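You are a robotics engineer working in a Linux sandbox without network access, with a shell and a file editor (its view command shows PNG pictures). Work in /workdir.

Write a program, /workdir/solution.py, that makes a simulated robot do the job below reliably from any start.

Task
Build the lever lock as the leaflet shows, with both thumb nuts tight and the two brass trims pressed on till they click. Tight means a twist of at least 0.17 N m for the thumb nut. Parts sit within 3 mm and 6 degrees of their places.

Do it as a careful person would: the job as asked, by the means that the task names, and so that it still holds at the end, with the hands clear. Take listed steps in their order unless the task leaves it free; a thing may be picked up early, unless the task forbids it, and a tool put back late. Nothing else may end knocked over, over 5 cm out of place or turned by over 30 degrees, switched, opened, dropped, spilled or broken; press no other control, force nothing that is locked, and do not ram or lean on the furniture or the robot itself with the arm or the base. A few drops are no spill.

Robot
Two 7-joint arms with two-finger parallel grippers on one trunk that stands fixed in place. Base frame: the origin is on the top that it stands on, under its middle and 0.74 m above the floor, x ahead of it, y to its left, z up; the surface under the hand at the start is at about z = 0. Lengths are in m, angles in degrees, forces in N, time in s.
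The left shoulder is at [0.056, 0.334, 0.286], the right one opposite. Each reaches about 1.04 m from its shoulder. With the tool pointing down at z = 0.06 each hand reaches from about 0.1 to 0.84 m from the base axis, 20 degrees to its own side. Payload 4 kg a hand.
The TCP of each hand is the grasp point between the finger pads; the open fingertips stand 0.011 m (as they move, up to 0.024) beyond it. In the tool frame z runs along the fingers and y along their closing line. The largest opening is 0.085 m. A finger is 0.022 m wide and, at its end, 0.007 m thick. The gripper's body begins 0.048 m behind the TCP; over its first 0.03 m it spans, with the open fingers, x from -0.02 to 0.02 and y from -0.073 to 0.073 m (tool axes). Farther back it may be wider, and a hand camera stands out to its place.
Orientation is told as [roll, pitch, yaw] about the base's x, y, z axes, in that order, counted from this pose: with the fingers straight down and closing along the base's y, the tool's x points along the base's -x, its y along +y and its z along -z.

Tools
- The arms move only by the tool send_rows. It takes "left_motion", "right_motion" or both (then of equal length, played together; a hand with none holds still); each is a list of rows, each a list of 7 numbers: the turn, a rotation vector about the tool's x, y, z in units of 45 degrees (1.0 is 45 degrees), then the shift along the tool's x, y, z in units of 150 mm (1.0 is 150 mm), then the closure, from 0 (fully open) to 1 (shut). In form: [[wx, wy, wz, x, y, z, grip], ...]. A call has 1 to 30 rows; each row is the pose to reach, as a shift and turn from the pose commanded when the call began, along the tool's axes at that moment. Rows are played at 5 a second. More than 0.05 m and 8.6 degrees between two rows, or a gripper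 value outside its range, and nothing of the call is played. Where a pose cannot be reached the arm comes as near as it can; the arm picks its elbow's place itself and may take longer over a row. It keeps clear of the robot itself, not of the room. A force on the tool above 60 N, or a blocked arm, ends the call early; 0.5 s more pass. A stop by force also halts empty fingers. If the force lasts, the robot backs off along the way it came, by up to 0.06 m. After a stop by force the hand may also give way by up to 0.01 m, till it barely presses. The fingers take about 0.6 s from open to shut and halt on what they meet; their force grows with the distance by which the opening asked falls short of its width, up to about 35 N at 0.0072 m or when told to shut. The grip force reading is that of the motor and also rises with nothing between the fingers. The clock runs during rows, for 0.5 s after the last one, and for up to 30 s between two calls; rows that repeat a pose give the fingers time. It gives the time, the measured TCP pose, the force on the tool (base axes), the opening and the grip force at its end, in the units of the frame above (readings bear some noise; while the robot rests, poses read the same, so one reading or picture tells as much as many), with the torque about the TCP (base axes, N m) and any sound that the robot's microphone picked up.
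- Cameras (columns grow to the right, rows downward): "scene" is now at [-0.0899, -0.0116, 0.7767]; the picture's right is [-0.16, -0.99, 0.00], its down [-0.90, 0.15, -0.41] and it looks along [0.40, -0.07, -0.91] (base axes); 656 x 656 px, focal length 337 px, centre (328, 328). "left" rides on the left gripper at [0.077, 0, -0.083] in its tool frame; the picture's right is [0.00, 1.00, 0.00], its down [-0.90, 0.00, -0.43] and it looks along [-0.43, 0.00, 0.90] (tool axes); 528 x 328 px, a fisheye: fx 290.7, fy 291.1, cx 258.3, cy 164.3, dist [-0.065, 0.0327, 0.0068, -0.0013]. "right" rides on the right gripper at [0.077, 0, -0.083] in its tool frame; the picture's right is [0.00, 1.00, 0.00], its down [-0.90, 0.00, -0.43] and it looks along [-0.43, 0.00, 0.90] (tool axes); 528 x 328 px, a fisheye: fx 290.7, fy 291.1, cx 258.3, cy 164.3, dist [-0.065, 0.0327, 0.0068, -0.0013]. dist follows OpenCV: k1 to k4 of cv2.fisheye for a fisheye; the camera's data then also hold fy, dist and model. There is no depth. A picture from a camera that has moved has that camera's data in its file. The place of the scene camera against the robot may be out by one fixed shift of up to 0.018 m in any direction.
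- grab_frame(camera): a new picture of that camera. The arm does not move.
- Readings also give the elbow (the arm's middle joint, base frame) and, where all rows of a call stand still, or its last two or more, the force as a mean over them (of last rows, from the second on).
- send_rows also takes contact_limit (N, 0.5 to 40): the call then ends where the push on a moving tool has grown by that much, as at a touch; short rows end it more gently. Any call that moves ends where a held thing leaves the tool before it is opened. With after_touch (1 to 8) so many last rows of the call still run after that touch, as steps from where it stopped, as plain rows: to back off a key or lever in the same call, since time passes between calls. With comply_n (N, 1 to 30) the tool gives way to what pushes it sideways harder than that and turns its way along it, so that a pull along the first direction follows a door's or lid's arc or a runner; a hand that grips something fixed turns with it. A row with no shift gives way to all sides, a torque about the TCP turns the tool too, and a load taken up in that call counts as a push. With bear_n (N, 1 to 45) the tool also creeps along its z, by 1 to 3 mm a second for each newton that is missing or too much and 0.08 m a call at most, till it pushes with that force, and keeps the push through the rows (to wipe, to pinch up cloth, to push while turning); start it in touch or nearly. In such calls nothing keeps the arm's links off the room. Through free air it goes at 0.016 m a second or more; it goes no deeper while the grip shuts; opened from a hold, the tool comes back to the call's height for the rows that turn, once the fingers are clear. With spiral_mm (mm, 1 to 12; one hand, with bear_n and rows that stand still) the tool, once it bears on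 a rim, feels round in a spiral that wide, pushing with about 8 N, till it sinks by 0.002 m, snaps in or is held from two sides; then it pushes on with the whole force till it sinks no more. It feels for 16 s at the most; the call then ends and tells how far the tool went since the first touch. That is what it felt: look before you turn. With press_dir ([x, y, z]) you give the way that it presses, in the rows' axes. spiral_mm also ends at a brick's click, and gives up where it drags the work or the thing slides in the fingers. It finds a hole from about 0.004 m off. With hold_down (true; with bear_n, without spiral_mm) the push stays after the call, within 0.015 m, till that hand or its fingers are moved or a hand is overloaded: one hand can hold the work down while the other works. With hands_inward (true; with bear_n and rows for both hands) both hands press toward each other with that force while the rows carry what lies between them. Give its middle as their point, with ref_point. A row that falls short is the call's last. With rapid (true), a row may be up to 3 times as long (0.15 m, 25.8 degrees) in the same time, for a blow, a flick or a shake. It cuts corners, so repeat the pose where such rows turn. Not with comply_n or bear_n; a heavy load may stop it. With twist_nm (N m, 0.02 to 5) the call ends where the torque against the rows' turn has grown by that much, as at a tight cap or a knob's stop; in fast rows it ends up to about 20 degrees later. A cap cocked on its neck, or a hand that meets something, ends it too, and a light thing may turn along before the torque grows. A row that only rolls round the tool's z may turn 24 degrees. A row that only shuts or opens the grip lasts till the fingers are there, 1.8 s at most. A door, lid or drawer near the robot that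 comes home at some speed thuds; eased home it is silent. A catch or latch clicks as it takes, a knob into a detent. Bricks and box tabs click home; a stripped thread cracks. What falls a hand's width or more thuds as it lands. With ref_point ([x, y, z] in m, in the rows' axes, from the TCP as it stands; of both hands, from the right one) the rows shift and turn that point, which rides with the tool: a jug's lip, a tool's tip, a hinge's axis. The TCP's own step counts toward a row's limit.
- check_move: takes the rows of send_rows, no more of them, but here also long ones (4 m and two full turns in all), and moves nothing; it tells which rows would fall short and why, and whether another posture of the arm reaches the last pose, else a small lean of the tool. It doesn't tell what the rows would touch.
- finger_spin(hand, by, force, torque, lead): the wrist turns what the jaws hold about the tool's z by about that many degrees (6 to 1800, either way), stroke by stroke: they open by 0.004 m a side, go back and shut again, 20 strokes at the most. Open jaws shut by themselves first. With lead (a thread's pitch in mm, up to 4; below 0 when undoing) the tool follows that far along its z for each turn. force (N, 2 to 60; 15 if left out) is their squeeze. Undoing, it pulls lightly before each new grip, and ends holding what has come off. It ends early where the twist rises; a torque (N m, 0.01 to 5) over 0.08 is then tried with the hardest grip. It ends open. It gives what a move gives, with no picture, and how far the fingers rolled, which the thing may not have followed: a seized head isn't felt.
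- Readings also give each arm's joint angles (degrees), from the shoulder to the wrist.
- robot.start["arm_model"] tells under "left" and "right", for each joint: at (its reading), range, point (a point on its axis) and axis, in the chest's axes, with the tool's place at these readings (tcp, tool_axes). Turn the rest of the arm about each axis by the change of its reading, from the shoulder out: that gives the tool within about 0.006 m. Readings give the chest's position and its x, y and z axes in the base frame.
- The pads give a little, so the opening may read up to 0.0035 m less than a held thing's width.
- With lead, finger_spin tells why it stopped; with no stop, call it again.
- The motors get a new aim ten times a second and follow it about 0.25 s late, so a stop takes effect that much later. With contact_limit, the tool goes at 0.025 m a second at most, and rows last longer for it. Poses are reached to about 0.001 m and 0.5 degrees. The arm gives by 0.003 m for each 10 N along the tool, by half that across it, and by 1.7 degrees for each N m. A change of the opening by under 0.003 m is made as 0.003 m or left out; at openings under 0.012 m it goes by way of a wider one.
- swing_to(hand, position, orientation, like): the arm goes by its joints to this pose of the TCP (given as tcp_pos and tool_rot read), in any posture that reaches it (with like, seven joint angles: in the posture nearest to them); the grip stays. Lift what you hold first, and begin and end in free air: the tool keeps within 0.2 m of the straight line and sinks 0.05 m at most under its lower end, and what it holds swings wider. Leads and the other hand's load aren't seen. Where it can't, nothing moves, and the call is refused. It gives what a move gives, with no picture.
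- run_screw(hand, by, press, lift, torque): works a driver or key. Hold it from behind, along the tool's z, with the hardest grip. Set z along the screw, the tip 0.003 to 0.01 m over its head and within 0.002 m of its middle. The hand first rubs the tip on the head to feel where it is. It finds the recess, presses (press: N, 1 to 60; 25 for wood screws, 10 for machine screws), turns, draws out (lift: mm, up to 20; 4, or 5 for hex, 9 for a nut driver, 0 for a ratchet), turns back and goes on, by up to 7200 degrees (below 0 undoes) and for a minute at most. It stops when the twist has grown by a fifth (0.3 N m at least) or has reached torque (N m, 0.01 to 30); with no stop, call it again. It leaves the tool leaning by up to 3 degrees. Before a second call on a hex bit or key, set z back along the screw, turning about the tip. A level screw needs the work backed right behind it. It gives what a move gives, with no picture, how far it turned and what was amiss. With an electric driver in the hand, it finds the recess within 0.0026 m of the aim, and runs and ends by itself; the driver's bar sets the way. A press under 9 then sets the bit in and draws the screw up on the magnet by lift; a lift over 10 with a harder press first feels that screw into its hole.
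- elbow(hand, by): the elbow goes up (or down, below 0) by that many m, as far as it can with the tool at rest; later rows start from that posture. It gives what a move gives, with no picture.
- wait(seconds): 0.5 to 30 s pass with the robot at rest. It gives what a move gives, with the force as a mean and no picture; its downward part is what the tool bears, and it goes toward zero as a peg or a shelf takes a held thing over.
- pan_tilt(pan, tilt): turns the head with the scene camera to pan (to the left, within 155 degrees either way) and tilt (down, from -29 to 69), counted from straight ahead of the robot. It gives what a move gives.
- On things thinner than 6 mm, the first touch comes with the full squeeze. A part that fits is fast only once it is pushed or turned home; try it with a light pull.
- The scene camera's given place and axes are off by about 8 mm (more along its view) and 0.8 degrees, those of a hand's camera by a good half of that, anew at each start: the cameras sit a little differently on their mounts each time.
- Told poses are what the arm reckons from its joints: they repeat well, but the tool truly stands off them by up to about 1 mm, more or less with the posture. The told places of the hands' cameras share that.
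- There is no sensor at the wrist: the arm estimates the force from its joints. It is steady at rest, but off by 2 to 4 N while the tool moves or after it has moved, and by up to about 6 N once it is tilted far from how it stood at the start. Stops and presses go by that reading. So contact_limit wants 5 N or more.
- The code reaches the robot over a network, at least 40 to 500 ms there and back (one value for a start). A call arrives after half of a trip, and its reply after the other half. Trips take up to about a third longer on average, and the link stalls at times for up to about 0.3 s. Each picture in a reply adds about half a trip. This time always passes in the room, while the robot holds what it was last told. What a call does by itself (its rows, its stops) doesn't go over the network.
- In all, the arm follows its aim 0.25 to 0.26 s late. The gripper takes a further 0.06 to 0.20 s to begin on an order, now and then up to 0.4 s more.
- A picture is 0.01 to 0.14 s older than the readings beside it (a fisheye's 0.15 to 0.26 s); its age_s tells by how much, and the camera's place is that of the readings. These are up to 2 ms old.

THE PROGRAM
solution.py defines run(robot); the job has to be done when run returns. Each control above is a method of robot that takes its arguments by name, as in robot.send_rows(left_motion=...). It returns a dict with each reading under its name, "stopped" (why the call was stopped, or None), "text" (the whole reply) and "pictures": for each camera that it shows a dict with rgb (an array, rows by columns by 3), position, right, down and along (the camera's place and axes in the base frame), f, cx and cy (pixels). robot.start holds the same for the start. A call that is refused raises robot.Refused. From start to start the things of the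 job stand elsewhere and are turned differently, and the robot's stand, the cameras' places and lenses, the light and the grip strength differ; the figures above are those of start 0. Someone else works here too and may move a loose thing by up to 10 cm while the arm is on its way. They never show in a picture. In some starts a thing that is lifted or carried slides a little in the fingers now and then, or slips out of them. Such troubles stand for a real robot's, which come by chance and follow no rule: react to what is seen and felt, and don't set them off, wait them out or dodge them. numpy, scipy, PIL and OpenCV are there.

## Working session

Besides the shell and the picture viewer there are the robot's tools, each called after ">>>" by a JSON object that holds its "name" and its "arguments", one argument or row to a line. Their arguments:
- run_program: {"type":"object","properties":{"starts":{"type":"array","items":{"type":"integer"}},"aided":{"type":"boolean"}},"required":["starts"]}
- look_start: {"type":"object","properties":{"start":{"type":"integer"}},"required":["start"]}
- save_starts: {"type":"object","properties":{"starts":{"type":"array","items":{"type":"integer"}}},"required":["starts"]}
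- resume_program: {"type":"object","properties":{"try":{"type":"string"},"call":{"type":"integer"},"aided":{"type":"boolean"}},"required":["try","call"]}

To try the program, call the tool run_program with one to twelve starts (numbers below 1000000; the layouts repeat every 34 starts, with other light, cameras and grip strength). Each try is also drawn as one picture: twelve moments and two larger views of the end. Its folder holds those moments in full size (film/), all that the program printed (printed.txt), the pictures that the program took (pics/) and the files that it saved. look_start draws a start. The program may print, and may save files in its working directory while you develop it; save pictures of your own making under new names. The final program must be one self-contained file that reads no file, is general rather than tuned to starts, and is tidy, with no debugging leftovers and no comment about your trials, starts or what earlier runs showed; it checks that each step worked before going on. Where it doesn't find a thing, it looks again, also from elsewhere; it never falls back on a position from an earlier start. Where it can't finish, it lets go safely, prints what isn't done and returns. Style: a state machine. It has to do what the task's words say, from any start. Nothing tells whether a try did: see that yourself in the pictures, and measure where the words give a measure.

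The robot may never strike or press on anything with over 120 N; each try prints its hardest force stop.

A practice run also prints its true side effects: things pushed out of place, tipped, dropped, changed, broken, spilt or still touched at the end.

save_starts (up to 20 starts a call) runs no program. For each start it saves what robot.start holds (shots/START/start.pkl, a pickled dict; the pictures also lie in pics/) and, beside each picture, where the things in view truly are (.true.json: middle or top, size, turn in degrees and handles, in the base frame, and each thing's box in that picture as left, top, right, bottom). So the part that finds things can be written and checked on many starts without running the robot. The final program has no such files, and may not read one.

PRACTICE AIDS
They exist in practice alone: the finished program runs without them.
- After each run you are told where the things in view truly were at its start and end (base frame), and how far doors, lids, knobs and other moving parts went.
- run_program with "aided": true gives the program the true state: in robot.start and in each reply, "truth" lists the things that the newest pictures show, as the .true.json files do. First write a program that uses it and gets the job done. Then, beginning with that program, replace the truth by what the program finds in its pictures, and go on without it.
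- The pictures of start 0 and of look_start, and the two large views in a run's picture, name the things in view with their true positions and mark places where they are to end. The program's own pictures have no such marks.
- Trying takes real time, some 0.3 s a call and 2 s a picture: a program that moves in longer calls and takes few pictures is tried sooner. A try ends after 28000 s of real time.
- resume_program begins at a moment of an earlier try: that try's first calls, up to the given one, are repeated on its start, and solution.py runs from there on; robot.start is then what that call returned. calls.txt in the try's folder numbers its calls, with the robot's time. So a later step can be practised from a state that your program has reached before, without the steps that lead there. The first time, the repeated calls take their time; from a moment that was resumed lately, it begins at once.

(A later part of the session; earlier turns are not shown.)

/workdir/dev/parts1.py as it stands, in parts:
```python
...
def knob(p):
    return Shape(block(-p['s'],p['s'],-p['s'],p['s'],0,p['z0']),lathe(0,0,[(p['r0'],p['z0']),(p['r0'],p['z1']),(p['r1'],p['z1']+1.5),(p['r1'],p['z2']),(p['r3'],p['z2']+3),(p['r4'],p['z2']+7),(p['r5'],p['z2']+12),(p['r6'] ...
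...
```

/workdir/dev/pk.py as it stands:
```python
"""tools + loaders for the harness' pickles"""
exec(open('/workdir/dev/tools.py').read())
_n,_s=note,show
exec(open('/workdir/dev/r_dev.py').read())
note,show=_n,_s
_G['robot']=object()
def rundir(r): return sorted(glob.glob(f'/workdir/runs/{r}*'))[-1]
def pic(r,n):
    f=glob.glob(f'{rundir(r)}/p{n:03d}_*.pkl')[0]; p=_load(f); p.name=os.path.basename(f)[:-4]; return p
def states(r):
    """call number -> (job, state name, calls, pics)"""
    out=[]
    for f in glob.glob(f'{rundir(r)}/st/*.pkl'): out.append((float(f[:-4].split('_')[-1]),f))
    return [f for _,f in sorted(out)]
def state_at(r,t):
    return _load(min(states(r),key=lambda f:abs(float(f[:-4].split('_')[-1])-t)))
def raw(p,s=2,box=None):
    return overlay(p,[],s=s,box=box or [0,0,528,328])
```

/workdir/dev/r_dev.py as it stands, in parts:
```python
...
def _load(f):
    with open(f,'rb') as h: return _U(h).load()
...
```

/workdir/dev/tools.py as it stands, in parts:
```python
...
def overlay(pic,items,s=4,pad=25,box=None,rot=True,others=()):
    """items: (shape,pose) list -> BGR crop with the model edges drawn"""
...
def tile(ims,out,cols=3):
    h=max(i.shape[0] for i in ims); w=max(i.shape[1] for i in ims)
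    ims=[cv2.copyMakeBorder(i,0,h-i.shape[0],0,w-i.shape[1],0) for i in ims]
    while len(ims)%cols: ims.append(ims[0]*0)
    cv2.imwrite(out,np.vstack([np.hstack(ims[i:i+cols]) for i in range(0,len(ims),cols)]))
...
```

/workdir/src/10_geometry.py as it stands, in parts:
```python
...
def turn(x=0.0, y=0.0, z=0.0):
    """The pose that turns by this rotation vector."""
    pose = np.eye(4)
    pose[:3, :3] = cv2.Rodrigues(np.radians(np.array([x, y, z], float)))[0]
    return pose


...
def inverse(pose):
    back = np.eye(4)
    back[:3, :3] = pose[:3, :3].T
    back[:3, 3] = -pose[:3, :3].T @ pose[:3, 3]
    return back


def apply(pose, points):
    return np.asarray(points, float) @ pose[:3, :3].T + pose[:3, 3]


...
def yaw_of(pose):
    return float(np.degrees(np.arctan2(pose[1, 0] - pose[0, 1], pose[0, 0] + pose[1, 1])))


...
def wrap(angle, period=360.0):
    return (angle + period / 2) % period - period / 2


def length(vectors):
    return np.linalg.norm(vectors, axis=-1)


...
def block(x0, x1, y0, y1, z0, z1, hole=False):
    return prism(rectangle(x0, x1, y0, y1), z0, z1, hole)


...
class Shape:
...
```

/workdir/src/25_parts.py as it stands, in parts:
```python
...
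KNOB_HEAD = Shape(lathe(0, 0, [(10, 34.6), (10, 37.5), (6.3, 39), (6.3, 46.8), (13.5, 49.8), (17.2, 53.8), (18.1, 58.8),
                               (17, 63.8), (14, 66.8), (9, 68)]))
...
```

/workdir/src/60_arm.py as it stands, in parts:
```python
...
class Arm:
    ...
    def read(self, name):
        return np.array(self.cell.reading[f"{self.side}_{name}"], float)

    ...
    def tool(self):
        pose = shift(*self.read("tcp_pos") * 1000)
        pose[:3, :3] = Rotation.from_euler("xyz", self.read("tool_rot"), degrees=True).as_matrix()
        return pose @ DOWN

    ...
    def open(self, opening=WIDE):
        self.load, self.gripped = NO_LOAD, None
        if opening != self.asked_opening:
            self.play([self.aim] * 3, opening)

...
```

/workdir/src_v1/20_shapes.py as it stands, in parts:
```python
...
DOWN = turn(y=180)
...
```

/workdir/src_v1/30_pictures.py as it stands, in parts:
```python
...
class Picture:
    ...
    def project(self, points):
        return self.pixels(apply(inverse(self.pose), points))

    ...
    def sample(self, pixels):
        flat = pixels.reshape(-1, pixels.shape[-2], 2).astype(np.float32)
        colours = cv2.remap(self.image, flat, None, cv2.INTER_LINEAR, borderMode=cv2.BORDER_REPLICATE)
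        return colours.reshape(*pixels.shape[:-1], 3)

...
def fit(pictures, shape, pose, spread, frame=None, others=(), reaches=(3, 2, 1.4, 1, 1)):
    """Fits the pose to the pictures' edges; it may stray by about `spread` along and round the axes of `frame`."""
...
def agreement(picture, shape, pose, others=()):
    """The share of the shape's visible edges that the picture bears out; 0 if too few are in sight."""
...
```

>>> {"name": "run_program", "arguments": {
  "starts": [1,3,6,11,12,18,25,28],
  "aided": true
}}

```text
start 1: the program ran to its end; ended at 234 s after 118 calls; force stops 0; side effects: none; picture: runs/025_start1/film.png
truly, at the start (base frame, m): latch bolt middle [0.373, 0.278, 0.009], turned -77.0 degrees; latch spring middle [0.478, -0.27, 0.007], turned 39.0 degrees; latch follower middle [0.372, 0.147, 0.011], turned 44.0 degrees; snib slide middle [0.44, 0.078, 0.01], turned 136.0 degrees; dead bolt middle [0.258, 0.071, 0.012], turned 2.0 degrees; red lever plate middle [0.478, -0.112, 0.018], turned -93.0 degrees; blue lever plate middle [0.418, -0.203, 0.018], turned -93.0 degrees; yellow lever plate middle [0.483, -0.018, 0.018], turned -93.0 degrees; green lever plate middle [0.427, -0.015, 0.018], turned -93.0 degrees; purple lever plate middle [0.422, -0.109, 0.018], turned -93.0 degrees; key barrel middle [0.579, 0.15, 0.011], turned 150.0 degrees; spacer sleeve middle [0.464, -0.433, 0.013], turned -53.0 degrees; spacer sleeve middle [0.514, -0.338, 0.013], turned -130.0 degrees; clear lock plate middle [0.254, -0.378, 0.009], turned 109.0 degrees; spindle knob middle [0.553, -0.415, 0.034], turned 6.0 degrees; lever key middle [0.471, -0.315, 0.044], turned -90.0 degrees
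truly, at the end (base frame, m): latch bolt middle [0.373, 0.278, 0.009], turned -77.0 degrees; latch spring middle [0.478, -0.27, 0.007], turned 39.0 degrees; latch follower middle [0.372, 0.147, 0.011], turned 44.0 degrees; snib slide middle [0.44, 0.078, 0.01], turned 136.0 degrees; dead bolt middle [0.258, 0.071, 0.012], turned 2.0 degrees; red lever plate middle [0.478, -0.112, 0.018], turned -93.0 degrees; blue lever plate middle [0.418, -0.203, 0.018], turned -93.0 degrees; yellow lever plate middle [0.483, -0.018, 0.018], turned -93.0 degrees; green lever plate middle [0.427, -0.015, 0.018], turned -93.0 degrees; purple lever plate middle [0.422, -0.109, 0.018], turned -93.0 degrees; key barrel middle [0.579, 0.15, 0.011], turned 150.0 degrees; spacer sleeve middle [0.464, -0.433, 0.013], turned -53.0 degrees; spacer sleeve middle [0.514, -0.338, 0.013], turned -130.0 degrees; clear lock plate middle [0.254, -0.378, 0.009], turned 109.0 degrees; spindle knob middle [0.305, 0.145, 0.012], turned -124.0 degrees; lever key middle [0.471, -0.315, 0.044], turned -90.0 degrees

start 3: the program ran to its end; ended at 234 s after 146 calls; force stops 0; side effects: none; picture: runs/025_start3/film.png
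truly, at the start (base frame, m): latch bolt middle [0.378, 0.769, 0.009], turned -12.0 degrees; latch spring middle [0.159, 0.392, 0.007], turned 168.0 degrees; latch follower middle [0.27, 0.686, 0.011], turned -130.0 degrees; snib slide middle [0.337, 0.631, 0.01], turned 43.0 degrees; dead bolt middle [0.057, 0.623, 0.012], turned -147.0 degrees; red lever plate middle [0.477, 0.372, 0.018], turned -97.0 degrees; blue lever plate middle [0.411, 0.285, 0.018], turned -97.0 degrees; yellow lever plate middle [0.488, 0.465, 0.018], turned -97.0 degrees; green lever plate middle [0.432, 0.472, 0.018], turned -97.0 degrees; purple lever plate middle [0.421, 0.378, 0.018], turned -97.0 degrees; key barrel middle [0.208, 0.538, 0.011], turned 68.0 degrees; spacer sleeve middle [0.319, 0.284, 0.013], turned -97.0 degrees; spacer sleeve middle [0.488, 0.157, 0.013], turned -5.0 degrees; clear lock plate middle [0.197, 0.105, 0.009], turned 1.0 degrees; spindle knob middle [0.597, 0.08, 0.034], turned 129.0 degrees; lever key middle [0.423, 0.183, 0.044], turned -86.0 degrees
truly, at the end (base frame, m): latch bolt middle [0.378, 0.769, 0.009], turned -12.0 degrees; latch spring middle [0.159, 0.392, 0.007], turned 168.0 degrees; latch follower middle [0.27, 0.686, 0.011], turned -130.0 degrees; snib slide middle [0.337, 0.631, 0.01], turned 43.0 degrees; dead bolt middle [0.057, 0.623, 0.012], turned -147.0 degrees; red lever plate middle [0.477, 0.372, 0.018], turned -97.0 degrees; blue lever plate middle [0.411, 0.285, 0.018], turned -97.0 degrees; yellow lever plate middle [0.488, 0.465, 0.018], turned -97.0 degrees; green lever plate middle [0.432, 0.472, 0.018], turned -97.0 degrees; purple lever plate middle [0.421, 0.378, 0.018], turned -97.0 degrees; key barrel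 middle [0.208, 0.538, 0.011], turned 68.0 degrees; spacer sleeve middle [0.319, 0.284, 0.013], turned -97.0 degrees; spacer sleeve middle [0.488, 0.157, 0.013], turned -5.0 degrees; clear lock plate middle [0.197, 0.105, 0.009], turned 1.0 degrees; spindle knob middle [0.253, 0.609, 0.034], turned -150.0 degrees; lever key middle [0.423, 0.183, 0.044], turned -86.0 degrees

start 6: the program ran to its end; ended at 241 s after 134 calls; force stops 0; side effects: none; picture: runs/025_start6/film.png
truly, at the start (base frame, m): latch bolt middle [0.317, 0.114, 0.009], turned -136.0 degrees; latch spring middle [0.355, -0.352, 0.007], turned -131.0 degrees; latch follower middle [0.116, 0.233, 0.011], turned 59.0 degrees; snib slide middle [0.277, 0.015, 0.01], turned 146.0 degrees; dead bolt middle [0.103, 0.171, 0.012], turned -4.0 degrees; red lever plate middle [0.484, -0.112, 0.018], turned -94.0 degrees; blue lever plate middle [0.421, -0.201, 0.018], turned -94.0 degrees; yellow lever plate middle [0.492, -0.018, 0.018], turned -94.0 degrees; green lever plate middle [0.436, -0.014, 0.018], turned -94.0 degrees; purple lever plate middle [0.428, -0.108, 0.018], turned -94.0 degrees; key barrel middle [0.222, 0.11, 0.011], turned -39.0 degrees; spacer sleeve middle [0.173, -0.122, 0.013], turned 64.0 degrees; spacer sleeve middle [0.363, -0.236, 0.013], turned -58.0 degrees; clear lock plate middle [0.216, -0.391, 0.009], turned -126.0 degrees; spindle knob middle [0.458, -0.48, 0.034], turned -22.0 degrees; lever key middle [0.471, -0.315, 0.044], turned -90.0 degrees
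truly, at the end (base frame, m): latch bolt middle [0.317, 0.114, 0.009], turned -136.0 degrees; latch spring middle [0.355, -0.352, 0.007], turned -131.0 degrees; latch follower middle [0.116, 0.233, 0.011], turned 59.0 degrees; snib slide middle [0.277, 0.015, 0.01], turned 146.0 degrees; dead bolt middle [0.103, 0.171, 0.012], turned -4.0 degrees; red lever plate middle [0.484, -0.112, 0.018], turned -94.0 degrees; blue lever plate middle [0.421, -0.201, 0.018], turned -94.0 degrees; yellow lever plate middle [0.492, -0.018, 0.018], turned -94.0 degrees; green lever plate middle [0.436, -0.014, 0.018], turned -94.0 degrees; purple lever plate middle [0.428, -0.108, 0.018], turned -94.0 degrees; key barrel middle [0.222, 0.11, 0.011], turned -39.0 degrees; spacer sleeve middle [0.173, -0.122, 0.013], turned 64.0 degrees; spacer sleeve middle [0.363, -0.236, 0.013], turned -58.0 degrees; clear lock plate middle [0.216, -0.391, 0.009], turned -126.0 degrees; spindle knob middle [0.345, 0.049, 0.034], turned 16.0 degrees; lever key middle [0.471, -0.315, 0.044], turned -90.0 degrees

start 11: the program ran to its end; ended at 249 s after 136 calls; force stops 0; side effects: none; picture: runs/025_start11/film.png
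truly, at the start (base frame, m): latch bolt middle [0.386, 0.122, 0.009], turned 61.0 degrees; latch spring middle [0.59, -0.358, 0.007], turned 103.0 degrees; latch follower middle [0.116, 0.008, 0.011], turned 77.0 degrees; snib slide middle [0.273, 0.139, 0.01], turned 140.0 degrees; dead bolt middle [0.391, 0.246, 0.012], turned -37.0 degrees; red lever plate middle [0.468, -0.102, 0.018], turned -87.0 degrees; blue lever plate middle [0.416, -0.199, 0.018], turned -87.0 degrees; yellow lever plate middle [0.464, -0.008, 0.018], turned -87.0 degrees; green lever plate middle [0.408, -0.011, 0.018], turned -87.0 degrees; purple lever plate middle [0.412, -0.105, 0.018], turned -87.0 degrees; key barrel middle [0.156, -0.131, 0.011], turned -20.0 degrees; spacer sleeve middle [0.44, -0.428, 0.013], turned -168.0 degrees; spacer sleeve middle [0.179, -0.172, 0.013], turned 89.0 degrees; clear lock plate middle [0.252, -0.365, 0.009], turned 130.0 degrees; spindle knob middle [0.226, -0.201, 0.034], turned -5.0 degrees; lever key middle [0.469, -0.293, 0.044], turned -92.0 degrees
truly, at the end (base frame, m): latch bolt middle [0.386, 0.122, 0.009], turned 61.0 degrees; latch spring middle [0.59, -0.358, 0.007], turned 103.0 degrees; latch follower middle [0.116, 0.008, 0.011], turned 77.0 degrees; snib slide middle [0.273, 0.139, 0.01], turned 140.0 degrees; dead bolt middle [0.391, 0.246, 0.012], turned -37.0 degrees; red lever plate middle [0.468, -0.102, 0.018], turned -87.0 degrees; blue lever plate middle [0.416, -0.199, 0.018], turned -87.0 degrees; yellow lever plate middle [0.464, -0.008, 0.018], turned -87.0 degrees; green lever plate middle [0.408, -0.011, 0.018], turned -87.0 degrees; purple lever plate middle [0.412, -0.105, 0.018], turned -87.0 degrees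; key barrel middle [0.156, -0.131, 0.011], turned -20.0 degrees; spacer sleeve middle [0.44, -0.428, 0.013], turned -168.0 degrees; spacer sleeve middle [0.179, -0.172, 0.013], turned 89.0 degrees; clear lock plate middle [0.252, -0.365, 0.009], turned 130.0 degrees; spindle knob middle [0.252, 0.051, 0.034], turned 12.0 degrees; lever key middle [0.469, -0.293, 0.044], turned -92.0 degrees

start 12: the program ran to its end; ended at 223 s after 111 calls; force stops 0; side effects: none; picture: runs/025_start12/film.png
truly, at the start (base frame, m): latch bolt middle [0.142, 0.069, 0.009], turned -87.0 degrees; latch spring middle [0.692, 0.225, 0.007], turned -147.0 degrees; latch follower middle [0.041, -0.114, 0.011], turned 103.0 degrees; snib slide middle [0.206, -0.094, 0.01], turned -116.0 degrees; dead bolt middle [0.279, -0.087, 0.012], turned 73.0 degrees; red lever plate middle [0.383, 0.177, 0.018], turned 10.0 degrees; blue lever plate middle [0.485, 0.139, 0.018], turned 10.0 degrees; yellow lever plate middle [0.29, 0.161, 0.018], turned 10.0 degrees; green lever plate middle [0.3, 0.106, 0.018], turned 10.0 degrees; purple lever plate middle [0.392, 0.122, 0.018], turned 10.0 degrees; key barrel middle [0.295, -0.204, 0.011], turned 133.0 degrees; spacer sleeve middle [0.733, 0.04, 0.013], turned -13.0 degrees; spacer sleeve middle [0.372, -0.1, 0.013], turned -154.0 degrees; clear lock plate middle [0.632, -0.105, 0.009], turned 99.0 degrees; spindle knob middle [0.75, 0.194, 0.034], turned -155.0 degrees; lever key middle [0.598, 0.163, 0.044], turned -1.0 degrees
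truly, at the end (base frame, m): latch bolt middle [0.142, 0.069, 0.009], turned -87.0 degrees; latch spring middle [0.692, 0.225, 0.007], turned -147.0 degrees; latch follower middle [0.041, -0.114, 0.011], turned 103.0 degrees; snib slide middle [0.206, -0.094, 0.01], turned -116.0 degrees; dead bolt middle [0.279, -0.087, 0.012], turned 73.0 degrees; red lever plate middle [0.383, 0.177, 0.018], turned 10.0 degrees; blue lever plate middle [0.485, 0.139, 0.018], turned 10.0 degrees; yellow lever plate middle [0.29, 0.161, 0.018], turned 10.0 degrees; green lever plate middle [0.3, 0.106, 0.018], turned 10.0 degrees; purple lever plate middle [0.392, 0.122, 0.018], turned 10.0 degrees; key barrel middle [0.295, -0.204, 0.011], turned 133.0 degrees; spacer sleeve middle [0.733, 0.04, 0.013], turned -13.0 degrees; spacer sleeve middle [0.372, -0.1, 0.013], turned -154.0 degrees; clear lock plate middle [0.632, -0.105, 0.009], turned 99.0 degrees; spindle knob middle [0.46, -0.166, 0.034], turned -159.0 degrees; lever key middle [0.598, 0.163, 0.044], turned -1.0 degrees

start 18: the program ran to its end; ended at 231 s after 130 calls; force stops 0; side effects: none; picture: runs/025_start18/film.png
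truly, at the start (base frame, m): latch bolt middle [0.239, 0.304, 0.009], turned 36.0 degrees; latch spring middle [0.508, -0.19, 0.007], turned 87.0 degrees; latch follower middle [0.411, 0.294, 0.011], turned -124.0 degrees; snib slide middle [0.062, 0.206, 0.01], turned -145.0 degrees; dead bolt middle [0.157, 0.093, 0.012], turned 8.0 degrees; red lever plate middle [0.478, -0.114, 0.018], turned -94.0 degrees; blue lever plate middle [0.415, -0.203, 0.018], turned -94.0 degrees; yellow lever plate middle [0.485, -0.02, 0.018], turned -94.0 degrees; green lever plate middle [0.429, -0.016, 0.018], turned -94.0 degrees; purple lever plate middle [0.422, -0.11, 0.018], turned -94.0 degrees; key barrel middle [0.462, 0.185, 0.011], turned -71.0 degrees; spacer sleeve middle [0.142, -0.347, 0.013], turned -45.0 degrees; spacer sleeve middle [0.434, -0.36, 0.021], turned 83.0 degrees; clear lock plate middle [0.294, -0.344, 0.009], turned -91.0 degrees; spindle knob middle [0.548, -0.426, 0.034], turned 27.0 degrees; lever key middle [0.47, -0.327, 0.044], turned -95.0 degrees
truly, at the end (base frame, m): latch bolt middle [0.239, 0.304, 0.009], turned 36.0 degrees; latch spring middle [0.508, -0.19, 0.007], turned 87.0 degrees; latch follower middle [0.411, 0.294, 0.011], turned -124.0 degrees; snib slide middle [0.062, 0.206, 0.01], turned -145.0 degrees; dead bolt middle [0.157, 0.093, 0.012], turned 8.0 degrees; red lever plate middle [0.478, -0.114, 0.018], turned -94.0 degrees; blue lever plate middle [0.415, -0.203, 0.018], turned -94.0 degrees; yellow lever plate middle [0.485, -0.02, 0.018], turned -94.0 degrees; green lever plate middle [0.429, -0.016, 0.018], turned -94.0 degrees; purple lever plate middle [0.422, -0.11, 0.018], turned -94.0 degrees;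 key barrel middle [0.462, 0.185, 0.011], turned -71.0 degrees; spacer sleeve middle [0.142, -0.347, 0.013], turned -45.0 degrees; spacer sleeve middle [0.434, -0.36, 0.021], turned 83.0 degrees; clear lock plate middle [0.294, -0.344, 0.009], turned -91.0 degrees; spindle knob middle [0.285, 0.049, 0.034], turned 67.0 degrees; lever key middle [0.47, -0.327, 0.044], turned -95.0 degrees

start 25: the program ran to its end; ended at 239 s after 136 calls; force stops 0; side effects: none; picture: runs/025_start25/film.png
truly, at the start (base frame, m): latch bolt middle [0.172, 0.238, 0.009], turned 176.0 degrees; latch spring middle [0.225, -0.255, 0.007], turned 126.0 degrees; latch follower middle [0.377, 0.189, 0.011], turned -157.0 degrees; snib slide middle [0.194, -0.004, 0.01], turned 127.0 degrees; dead bolt middle [0.11, -0.004, 0.012], turned -160.0 degrees; red lever plate middle [0.477, -0.099, 0.018], turned -93.0 degrees; blue lever plate middle [0.416, -0.19, 0.018], turned -93.0 degrees; yellow lever plate middle [0.482, -0.005, 0.018], turned -93.0 degrees; green lever plate middle [0.426, -0.003, 0.018], turned -93.0 degrees; purple lever plate middle [0.421, -0.096, 0.018], turned -93.0 degrees; key barrel middle [0.159, -0.101, 0.011], turned 86.0 degrees; spacer sleeve middle [0.296, -0.266, 0.013], turned -114.0 degrees; spacer sleeve middle [0.527, -0.421, 0.013], turned -180.0 degrees; clear lock plate middle [0.248, -0.381, 0.009], turned -80.0 degrees; spindle knob middle [0.576, -0.421, 0.034], turned 40.0 degrees; lever key middle [0.464, -0.313, 0.044], turned -82.0 degrees
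truly, at the end (base frame, m): latch bolt middle [0.172, 0.238, 0.009], turned 176.0 degrees; latch spring middle [0.225, -0.255, 0.007], turned 126.0 degrees; latch follower middle [0.377, 0.189, 0.011], turned -157.0 degrees; snib slide middle [0.194, -0.004, 0.01], turned 127.0 degrees; dead bolt middle [0.11, -0.004, 0.012], turned -160.0 degrees; red lever plate middle [0.477, -0.099, 0.018], turned -93.0 degrees; blue lever plate middle [0.416, -0.19, 0.018], turned -93.0 degrees; yellow lever plate middle [0.482, -0.005, 0.018], turned -93.0 degrees; green lever plate middle [0.426, -0.003, 0.018], turned -93.0 degrees; purple lever plate middle [0.421, -0.096, 0.018], turned -93.0 degrees; key barrel middle [0.159, -0.101, 0.011], turned 86.0 degrees; spacer sleeve middle [0.296, -0.266, 0.013], turned -114.0 degrees; spacer sleeve middle [0.527, -0.421, 0.013], turned -180.0 degrees; clear lock plate middle [0.248, -0.381, 0.009], turned -80.0 degrees; spindle knob middle [0.343, 0.05, 0.034], turned 43.0 degrees; lever key middle [0.464, -0.313, 0.044], turned -82.0 degrees

start 28: the program ran to its end; ended at 125 s after 56 calls; force stops 0; side effects: none; picture: runs/025_start28/film.png
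truly, at the start (base frame, m): latch bolt middle [0.218, 0.053, 0.009], turned 77.0 degrees; latch spring middle [0.28, 0.051, 0.007], turned -44.0 degrees; latch follower middle [0.208, -0.062, 0.011], turned 142.0 degrees; snib slide middle [0.138, 0.178, 0.01], turned -120.0 degrees; dead bolt middle [0.282, -0.086, 0.012], turned 80.0 degrees; red lever plate middle [0.427, 0.191, 0.018], turned 5.0 degrees; blue lever plate middle [0.525, 0.143, 0.018], turned 5.0 degrees; yellow lever plate middle [0.333, 0.183, 0.018], turned 5.0 degrees; green lever plate middle [0.338, 0.128, 0.018], turned 5.0 degrees; purple lever plate middle [0.431, 0.135, 0.018], turned 5.0 degrees; key barrel middle [0.045, 0.118, 0.011], turned -26.0 degrees; spacer sleeve middle [0.683, 0.256, 0.013], turned -132.0 degrees; spacer sleeve middle [0.539, -0.039, 0.013], turned 117.0 degrees; clear lock plate middle [0.709, -0.093, 0.009], turned -52.0 degrees; spindle knob middle [0.715, 0.071, 0.034], turned 78.0 degrees; lever key middle [0.619, 0.175, 0.044], turned 1.0 degrees
truly, at the end (base frame, m): latch bolt middle [0.218, 0.053, 0.009], turned 77.0 degrees; latch spring middle [0.28, 0.051, 0.007], turned -44.0 degrees; latch follower middle [0.208, -0.062, 0.011], turned 142.0 degrees; snib slide middle [0.138, 0.178, 0.01], turned -120.0 degrees; dead bolt middle [0.282, -0.086, 0.012], turned 80.0 degrees; red lever plate middle [0.427, 0.191, 0.018], turned 5.0 degrees; blue lever plate middle [0.525, 0.143, 0.018], turned 5.0 degrees; yellow lever plate middle [0.333, 0.183, 0.018], turned 5.0 degrees; green lever plate middle [0.338, 0.128, 0.018], turned 5.0 degrees; purple lever plate middle [0.431, 0.135, 0.018], turned 5.0 degrees; key barrel middle [0.045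, 0.118, 0.011], turned -26.0 degrees; spacer sleeve middle [0.539, -0.039, 0.013], turned 117.0 degrees; clear lock plate middle [0.709, -0.093, 0.009], turned -52.0 degrees; spindle knob middle [0.424, -0.179, 0.012], turned 66.0 degrees; lever key middle [0.619, 0.175, 0.044], turned 1.0 degrees; thumb nut middle [0.118, -0.03, 0.007], turned 72.0 degrees
```

```bash
cd /workdir; for s in 1 3 6 11 12 18 25 28; do echo "== $s"; grep -v -e ' scan ' -e '>>' -e ' down ' -e ' closed' runs/025_start$s/log.txt | cut -c1-130 | tail -9; done; cat > dev/tmp.py <<'E'
exec(open('/workdir/dev/pk.py').read())
ims=[]
for s in (1,3,6,11,12,18,25,28):
    D=_load(f'runs/025_start{s}/knob.pkl')
    print(s,[(d['what'][0],d['cycle'],d['true'] and (d['true']['yaw'],d['true']['tilt'])) for d in D])
    for d in D[:10:2]+D[10::5]:
        p=d['pic']; c=p.project(apply(d['pose'],[0,0,15])).astype(int); p.name=f"{s} {d['what']} {d['cycle']}"
        ims.append(overlay(p,[],s=4,box=[c[0]-28,c[1]-30,c[0]+28,c[1]+30]))
tile(ims[:40],'v/a.png',cols=8)
E
OMP_NUM_THREADS=1 python dev/tmp.py
```

```text
== 1
31 95s plan knob right 0.09 True 0.00 0.00 0.08 0.01
35 104s close look 0.80 [0.15 -0.35 0.00] [0.00 -0.00 -3.51]
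76 165s insert [0.07 0.14 -0.10] [-1.20 -0.20 5.30]
80 172s plan knob right 0.35 True 0.00 0.00 0.34 0.01
84 176s close look 0.80 [0.15 0.77 -0.00] [-0.00 -0.00 -0.00]
105 210s insert [-0.24 0.34 0.50] [-1.00 -1.10 5.50]
109 216s plan knob right 0.37 True 0.00 0.00 0.36 0.01
113 222s close look 0.80 [0.01 0.03 -0.00] [0.00 -0.00 0.00]
118 234s skip the fingers did not close on it
== 3
16 72s plan knob left 0.89 True 0.00 0.00 0.07 0.82
42 110s close look 0.76 [-0.24 0.27 -0.00] [0.00 -0.00 -2.75]
81 156s insert [-0.19 -0.05 0.30] [0.10 -0.40 4.90]
85 161s plan knob left 0.88 True 0.00 0.00 0.06 0.82
89 164s close look 0.80 [0.12 0.47 -0.00] [-0.00 -0.00 0.00]
111 192s insert [-0.00 -0.04 0.60] [0.40 -1.10 4.80]
115 197s plan knob left 0.91 True 0.00 0.00 0.09 0.82
119 201s close look 0.80 [0.78 -0.87 -0.00] [-0.00 -0.00 -0.00]
142 230s insert [0.25 -0.19 1.00] [0.70 0.10 -0.20]
== 6
14 78s plan knob right 0.12 True 0.00 0.00 0.11 0.01
38 112s close look 0.79 [0.87 0.67 0.00] [0.00 -0.00 1.07]
71 156s insert [0.51 -0.27 0.10] [-1.50 0.00 5.60]
75 162s plan knob right 0.03 True 0.00 0.00 0.02 0.01
79 165s close look 0.80 [0.81 -0.22 -0.00] [0.00 -0.00 0.00]
101 197s insert [-0.12 -0.04 0.50] [-1.00 -0.70 6.00]
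105 203s plan knob right 0.07 True 0.00 0.00 0.06 0.01
109 207s close look 0.80 [0.37 0.09 0.00] [-0.00 -0.00 0.00]
130 236s insert [0.21 0.03 -1.60] [0.10 2.00 1.30]
== 11
21 82s plan knob left 0.82 True 0.00 0.00 0.77 0.05
45 118s close look 0.76 [0.45 -0.28 -0.00] [-0.00 0.00 -4.30]
72 155s insert [0.53 0.30 0.60] [-0.80 1.70 6.40]
76 161s plan knob left 0.05 True 0.00 0.00 0.00 0.05
80 164s close look 0.80 [-0.02 0.40 -0.00] [-0.00 -0.00 0.00]
102 195s insert [0.01 -0.12 -0.40] [0.60 2.00 3.80]
106 200s plan knob right 0.06 True 0.00 0.00 0.05 0.01
111 215s close look 0.80 [-0.72 0.19 -0.00] [0.00 -0.00 -0.00]
132 244s insert [-0.56 0.07 0.40] [-1.50 -1.90 2.90]
== 12
10 70s no view the left hand does not reach there
15 90s close look 0.87 [-1.14 -0.81 0.00] [-0.00 -0.00 -24.65]
48 136s insert [0.23 0.49 0.10] [0.10 2.40 4.00]
52 141s plan knob left 0.01 True 0.00 0.00 0.00 0.01
56 144s close look 0.80 [-0.23 -0.11 0.00] [-0.00 -0.00 -0.00]
77 173s insert [0.17 -0.05 0.20] [-1.70 1.70 4.40]
81 178s plan knob right 0.08 True 0.00 0.00 0.07 0.01
86 188s close look 0.80 [-1.51 -0.13 -0.00] [-0.00 -0.00 0.00]
107 217s insert [0.78 0.10 0.20] [-0.70 0.70 4.80]
== 18
8 48s plan knob right 0.05 True 0.00 0.00 0.03 0.01
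31 91s close look 0.80 [-0.63 0.66 -0.00] [-0.00 -0.00 12.92]
66 139s insert [-0.28 0.05 0.10] [-0.70 0.40 4.30]
70 145s plan knob right 0.06 True 0.00 0.00 0.04 0.01
75 152s close look 0.80 [-0.36 0.25 0.00] [-0.00 -0.00 -0.00]
96 182s insert [-0.37 0.04 0.60] [0.00 0.40 4.20]
100 188s plan knob right 0.02 True 0.00 0.00 0.01 0.01
104 192s close look 0.80 [-0.14 -0.42 0.00] [-0.00 -0.00 0.00]
126 225s insert [0.12 0.05 0.70] [1.20 -0.20 4.60]
== 25
34 103s plan knob right 0.06 True 0.00 0.00 0.05 0.01
38 110s close look 0.70 [0.99 -0.44 0.00] [0.00 -0.00 1.35]
73 156s insert [-0.62 0.35 0.60] [-2.00 -1.40 3.00]
77 162s plan knob right 0.06 True 0.00 0.00 0.05 0.01
81 166s close look 0.80 [-0.21 -0.33 -0.00] [-0.00 -0.00 -0.00]
102 193s insert [0.02 0.11 0.80] [0.00 -2.00 5.00]
106 198s plan knob right 0.10 True 0.00 0.00 0.09 0.01
110 204s close look 0.80 [-0.31 0.03 -0.00] [-0.00 0.00 0.00]
132 233s insert [0.11 0.51 0.50] [0.20 -1.30 4.40]
== 28
10 58s no view the left hand does not reach there
10 58s no view the left hand does not reach there
10 58s no view the left hand does not reach there
10 58s no view the left hand does not reach there
14 72s close look 0.89 [1.61 1.13 -0.00] [-0.00 0.00 3.45]
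43 107s insert [0.27 -0.44 0.70] [-0.10 -1.90 4.20]
47 112s plan knob left 0.06 True 0.00 0.00 0.05 0.01
51 115s close look 0.80 [0.43 -0.90 0.00] [0.00 -0.00 -0.00]
56 125s skip the fingers did not close on it
1 [('b', 0, (6.0, 0)), ('b', 0, (6.0, 0)), ('b', 0, (6.0, 0)), ('b', 0, (6.0, 0)), ('b', 0, (6.0, 0)), ('h', 0, (6.0, 0)), ('h', 0, (6.0, 0)), ('h', 0, (46.0, 0)), ('h', 0, (-34.0, 0)), ('h', 0, (6.0, 0)), ('h', 1, (140.0, 0)), ('h', 1, (140.0, 0)), ('h', 1, (180.0, 0)), ('h', 1, (100.0, 0)), ('h', 1, (139.0, 0))]
3 [('b', 0, (129.0, 0)), ('b', 0, (129.0, 0)), ('b', 0, (129.0, 0)), ('b', 0, (129.0, 0)), ('b', 0, (129.0, 0)), ('h', 0, (129.0, 0)), ('h', 0, (129.0, 0)), ('h', 0, (169.0, 0)), ('h', 0, (89.0, 0)), ('h', 0, (129.0, 0)), ('h', 1, (174.0, 0)), ('h', 1, (174.0, 0)), ('h', 1, (-146.0, 0)), ('h', 1, (134.0, 0)), ('h', 1, (174.0, 1)), ('h', 2, (-174.0, 0)), ('h', 2, (-174.0, 0)), ('h', 2, (-134.0, 0)), ('h', 2, (147.0, 0)), ('h', 2, (-173.0, 0))]
6 [('b', 0, (-22.0, 0)), ('b', 0, (-22.0, 0)), ('b', 0, (-22.0, 0)), ('b', 0, (-22.0, 0)), ('b', 0, (-22.0, 0)), ('h', 0, (-22.0, 0)), ('h', 0, (-22.0, 0)), ('h', 0, (18.0, 0)), ('h', 0, (-62.0, 0)), ('h', 0, (-22.0, 0)), ('h', 1, (1.0, 0)), ('h', 1, (1.0, 0)), ('h', 1, (41.0, 0)), ('h', 1, (-39.0, 1)), ('h', 1, (1.0, 0)), ('h', 2, (0.0, 0)), ('h', 2, (0.0, 0)), ('h', 2, (40.0, 1)), ('h', 2, (-40.0, 1)), ('h', 2, (-1.0, 0))]
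11 [('b', 0, (-5.0, 0)), ('b', 0, (-5.0, 0)), ('b', 0, (-5.0, 0)), ('b', 0, (-5.0, 0)), ('b', 0, (-5.0, 0)), ('h', 0, (-5.0, 0)), ('h', 0, (-5.0, 0)), ('h', 0, (35.0, 0)), ('h', 0, (-45.0, 0)), ('h', 0, (-5.0, 1)), ('h', 1, (1.0, 0)), ('h', 1, (1.0, 0)), ('h', 1, (41.0, 0)), ('h', 1, (-39.0, 0)), ('h', 1, (1.0, 0)), ('h', 2, (12.0, 0)), ('h', 2, (12.0, 0)), ('h', 2, (52.0, 0)), ('h', 2, (-28.0, 1)), ('h', 2, (12.0, 0))]
12 [('h', 0, (-155.0, 0)), ('h', 0, (-155.0, 0)), ('h', 0, (-115.0, 0)), ('h', 0, (165.0, 0)), ('h', 0, (-155.0, 0)), ('h', 1, (-171.0, 0)), ('h', 1, (-171.0, 0)), ('h', 1, (-131.0, 0)), ('h', 1, (149.0, 0)), ('h', 1, (-171.0, 0)), ('h', 2, (-164.0, 0)), ('h', 2, (-164.0, 0)), ('h', 2, (-124.0, 0)), ('h', 2, (156.0, 0)), ('h', 2, (-164.0, 0))]
18 [('b', 0, (27.0, 0)), ('b', 0, (27.0, 0)), ('b', 0, (27.0, 0)), ('b', 0, (27.0, 0)), ('b', 0, (27.0, 0)), ('h', 0, (27.0, 0)), ('h', 0, (27.0, 0)), ('h', 0, (66.0, 0)), ('h', 0, (-14.0, 0)), ('h', 0, (26.0, 0)), ('h', 1, (83.0, 0)), ('h', 1, (83.0, 0)), ('h', 1, (123.0, 0)), ('h', 1, (44.0, 0)), ('h', 1, (83.0, 0)), ('h', 2, (86.0, 1)), ('h', 2, (86.0, 1)), ('h', 2, (127.0, 1)), ('h', 2, (46.0, 0)), ('h', 2, (86.0, 1))]
25 [('b', 0, (40.0, 0)), ('b', 0, (40.0, 0)), ('b', 0, (40.0, 0)), ('b', 0, (40.0, 0)), ('b', 0, (40.0, 0)), ('h', 0, (40.0, 0)), ('h', 0, (40.0, 0)), ('h', 0, (80.0, 0)), ('h', 0, (1.0, 0)), ('h', 0, (40.0, 0)), ('h', 1, (74.0, 0)), ('h', 1, (74.0, 0)), ('h', 1, (113.0, 0)), ('h', 1, (34.0, 0)), ('h', 1, (74.0, 0)), ('h', 2, (88.0, 0)), ('h', 2, (88.0, 0)), ('h', 2, (127.0, 0)), ('h', 2, (48.0, 0)), ('h', 2, (87.0, 0))]
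28 [('h', 0, (78.0, 0)), ('h', 0, (78.0, 0)), ('h', 0, (118.0, 0)), ('h', 0, (38.0, 0)), ('h', 0, (78.0, 0))]
```

View /workdir/v/a.png

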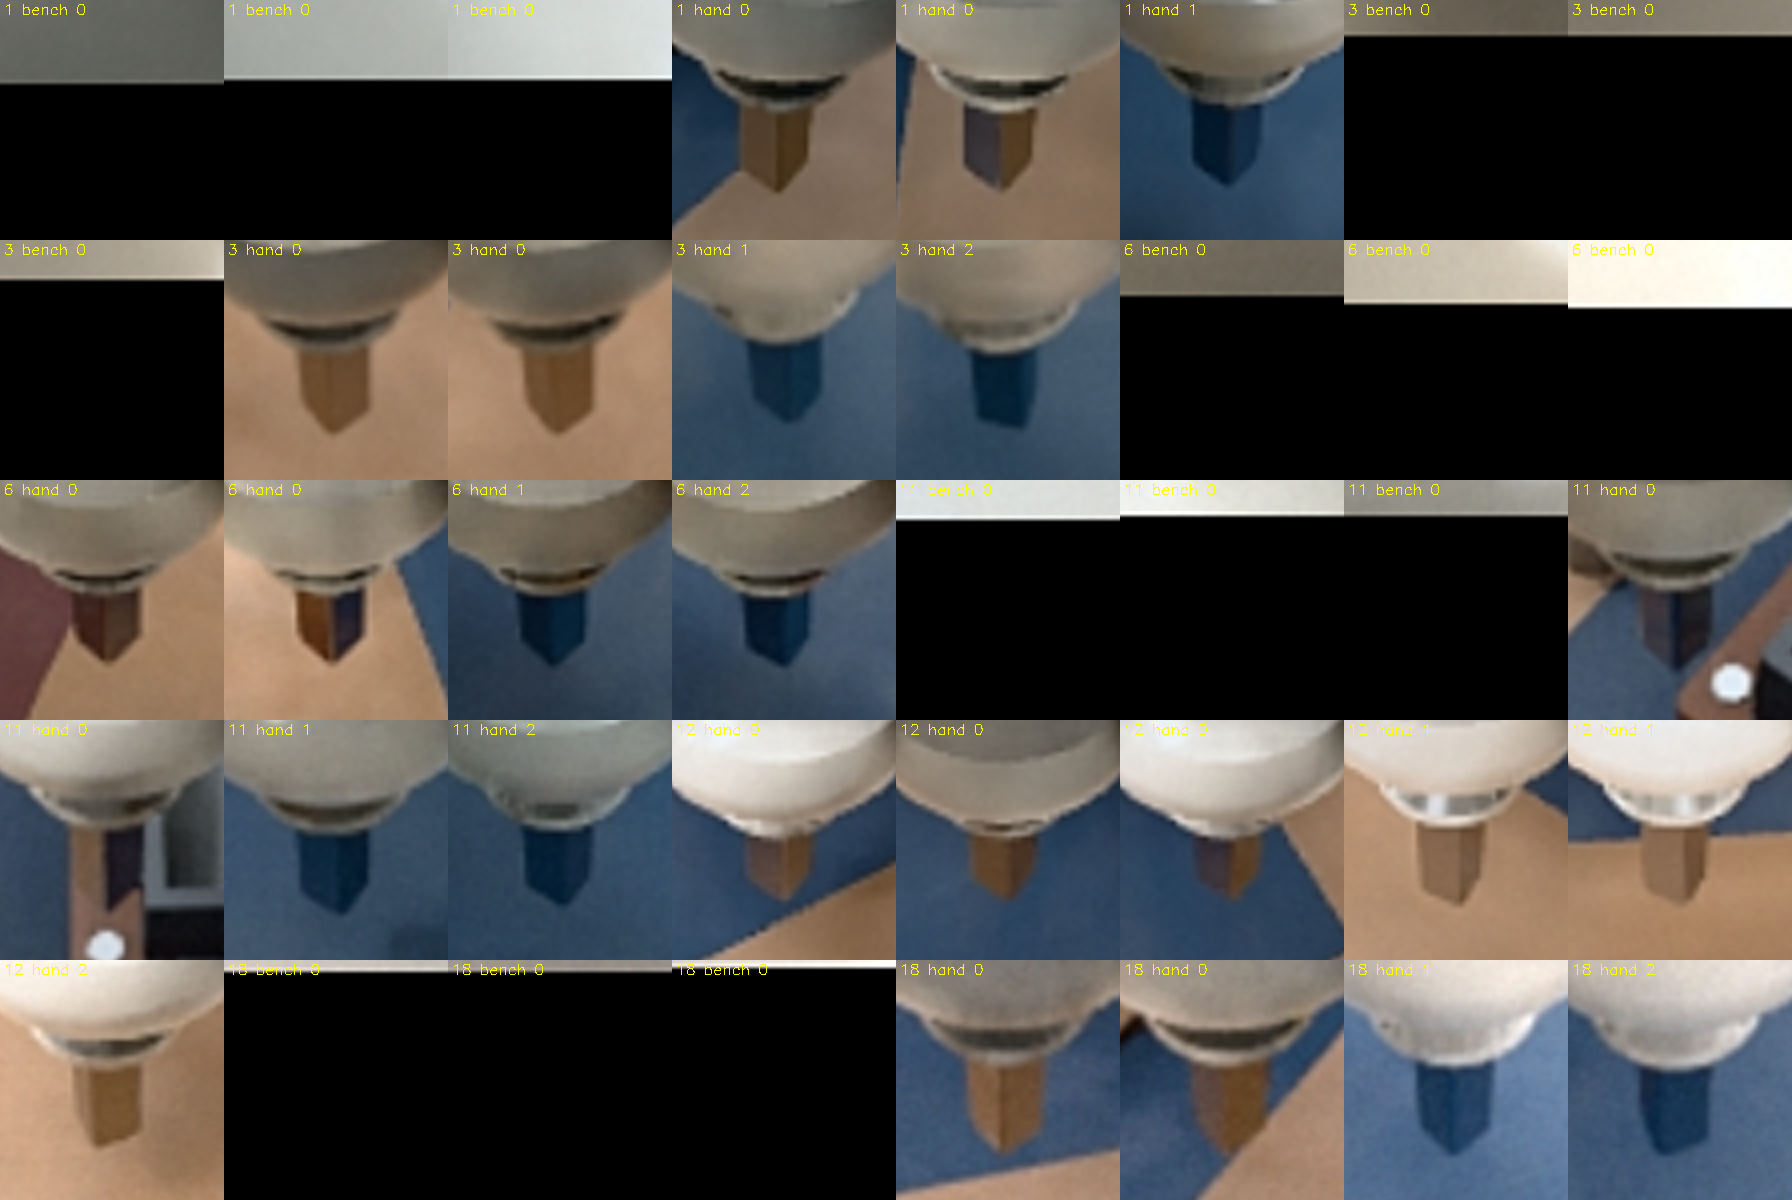

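```bash
cd /workdir; cat > dev/t_knob.py <<'E'
exec(open('/workdir/dev/pk.py').read())
DATA=[]
for s in (1,3,6,11,12,18,25,28):
    D=_load(f'runs/025_start{s}/knob.pkl')
    for c in range(3):
        G=[d for d in D if d['what']=='hand' and d['cycle']==c]
        if G: DATA.append((s,c,G))
def est(p,pose,half,z0=0):
    S=SP[half]
    pose=fit([p],KNOB_HEAD,pose,[1,1,1,0.5,0.5,0],others=[])
    head=[(KNOB_HEAD,pose)]
    fits=[fit([p],S,pose@turn(z=y),[1,1,1,0,0,8],others=head,reaches=(2,1.4,1,1,1,1)) for y in range(0,90,10)]
    a=[agreement(p,S,f,head) for f in fits]
    return fits[np.argmax(a)],max(a)
SP={h:Shape(block(-h,h,-h,h,0,34.6),spacing=0.4) for h in (3.5,3.7,3.9,4.0)}
if __name__=='__main__':
  for half in (3.5,3.7,3.9):
    print('half',half); allm=[];alle=[];ag=[]
    for s,c,G in DATA:
        E=[];A=[]
        for d in G:
            f,a=est(d['pic'],d['pose'],half); E.append(wrap(yaw_of(f)-d['true']['yaw'],90)); A.append(a)
        view=wrap(yaw_of(G[0]['pic'].tool@DOWN)-G[0]['true']['yaw'],90)
        if half==3.9: print(s,c,'view %.0f'%view,np.round(E,1),np.round(A,2))
        allm.append(np.median(E)); alle+=E; ag+=A
    print('single',np.percentile(np.abs(alle),[50,80,90,95,100]),'median',np.percentile(np.abs(allm),[50,90,100]),np.mean(ag))
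E
OMP_NUM_THREADS=1 python dev/t_knob.py
```

```text
half 3.5
single [ 2.91  5.56  7.65  8.98 10.93] median [2.12 5.87 9.52] 0.8231269243303986
half 3.7
single [ 3.8   6.23  7.54  8.99 12.66] median [3.42 5.51 8.99] 0.8166698464461124
half 3.9
1 0 view 40 [10.9 11.  17.7 12.2 17.8] [0.77 0.76 0.66 0.75 0.66]
1 1 view 41 [17.  17.2 -4.1 16.6 18.1] [0.7  0.7  0.57 0.72 0.7 ]
3 0 view -39 [-16.3 -12.5 -16.9 -13.7 -14.1] [0.72 0.74 0.72 0.74 0.74]
3 1 view 39 [19.5 19.5 21.3 18.4 19.1] [0.69 0.7  0.64 0.7  0.69]
3 2 view 15 [7.8 7.5 8.1 7.1 6.8] [0.8  0.81 0.74 0.83 0.83]
6 0 view 44 [ 0.6 -0.6  5.3  3.1  5.7] [0.71 0.72 0.45 0.86 0.8 ]
6 1 view 45 [-18.5 -20.2 -20.6 -11.8 -21.6] [0.67 0.68 0.65 0.66 0.65]
6 2 view 31 [ 8.8  9.6 17.  12.   8.6] [0.77 0.75 0.67 0.76 0.71]
11 0 view 44 [  5.3 -27.6 -16.7  -8.2   3.9] [0.64 0.67 0.7  0.68 0.59]
11 1 view 33 [15.6 15.3 10.5 18.2 15. ] [0.72 0.72 0.73 0.6  0.71]
11 2 view 33 [11.  10.4  1.8  5.5 10.3] [0.75 0.77 0.74 0.84 0.74]
12 0 view 36 [ 8.8 20.  13.3 -0.8 13.8] [0.64 0.63 0.72 0.77 0.67]
12 1 view 28 [ 8.1  7.3  6.3 12.5  6.9] [0.75 0.75 0.77 0.68 0.75]
12 2 view -21 [-1.3 -2.1 -4.4 -0.2 -1.8] [0.88 0.91 0.85 0.78 0.9 ]
18 0 view -39 [ -3.7 -19.2  31.8 -18.7  -5.8] [0.72 0.68 0.62 0.6  0.68]
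18 1 view -41 [-16.1 -14.4 -18.   -5.9 -14.3] [0.67 0.71 0.65 0.7  0.71]
18 2 view -22 [-7.5 -7.6 -8.1 -3.6 -7.7] [0.75 0.78 0.69 0.78 0.77]
25 0 view -28 [ -8.5  -6.7 -10.9 -16.7  -7.2] [0.73 0.69 0.68 0.67 0.61]
25 1 view -39 [ 25.4 -22.7  26.8  25.3  26.2] [0.66 0.65 0.63 0.67 0.67]
25 2 view 2 [ 0.1  1.5  0.3 -0.1  0.5] [0.89 0.89 0.86 0.94 0.92]
28 0 view -36 [-1.3 -6.  -7.1 -6.8  5. ] [0.51 0.7  0.64 0.6  0.67]
single [10.36 17.98 20.12 24.79 31.81] median [ 9.6  19.49 25.43] 0.7184652015315084
```

```bash
cd /workdir; cat > dev/tmp.py <<'E'
__name__='x'
exec(open('/workdir/dev/t_knob.py').read())
ims=[]
for s,c,G in DATA:
    d=G[1]; p=d['pic']; pose=fit([p],KNOB_HEAD,d['pose'],[1,1,1,0.5,0.5,0])
    pose=pose@turn(z=d['true']['yaw']-yaw_of(pose))
    bearing=np.degrees(np.arctan2(*apply(inverse(pose),p.eye)[1::-1]))
    across=np.arange(-8,8.01,0.05)
    strip=apply(pose@turn(z=bearing),np.stack(np.broadcast_arrays(0,across,np.arange(4,12,0.5)[:,None]),-1))
    prof=(p.sample(p.project(strip))**2.2).mean(0); g=length(np.gradient(prof,axis=0))
    l=across[np.argmax(g*(across<-2.8))]; r=across[np.argmax(g*(across>2.8))]
    a=np.radians(wrap(bearing,90)); 
    print(s,c,'ang %.0f w %.2f mid %.2f  side %.2f'%(np.degrees(a),r-l,(r+l)/2,(r-l)/(abs(np.cos(a))+abs(np.sin(a)))))
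    c0=p.project(apply(pose,[0,0,7])).astype(int); p.name=f'{s} {c}'
    ims.append(overlay(p,[(SP[3.5],pose)],s=9,box=[c0[0]-15,c0[1]-18,c0[0]+15,c0[1]+18],others=[(KNOB_HEAD,pose)]))
tile(ims,'v/a.png',cols=7)
E
OMP_NUM_THREADS=1 python dev/tmp.py
```

```text
1 0 ang 37 w 9.75 mid -0.13  side 6.96
1 1 ang 37 w 10.10 mid -0.05  side 7.21
3 0 ang -35 w 9.80 mid -0.10  side 7.03
3 1 ang 43 w 10.60 mid 0.45  side 7.50
3 2 ang 19 w 9.20 mid -0.45  side 7.21
6 0 ang -43 w 10.95 mid 0.17  side 7.75
6 1 ang -42 w 9.95 mid -0.43  side 7.04
6 2 ang 34 w 9.85 mid -0.43  side 7.09
11 0 ang -45 w 9.85 mid 0.07  side 6.97
11 1 ang 35 w 9.75 mid 0.02  side 7.01
11 2 ang 35 w 10.35 mid 0.02  side 7.44
12 0 ang 36 w 9.70 mid -0.10  side 6.94
12 1 ang 29 w 9.90 mid -0.50  side 7.29
12 2 ang -20 w 9.90 mid 0.30  side 7.73
18 0 ang -38 w 10.05 mid 0.17  side 7.16
18 1 ang -40 w 10.40 mid 0.10  side 7.38
18 2 ang -21 w 9.30 mid -0.30  side 7.18
25 0 ang -33 w 9.60 mid 0.05  side 6.95
25 1 ang -43 w 10.05 mid -0.28  side 7.11
25 2 ang -2 w 8.55 mid 0.12  side 8.24
28 0 ang -36 w 10.40 mid -0.05  side 7.44
```

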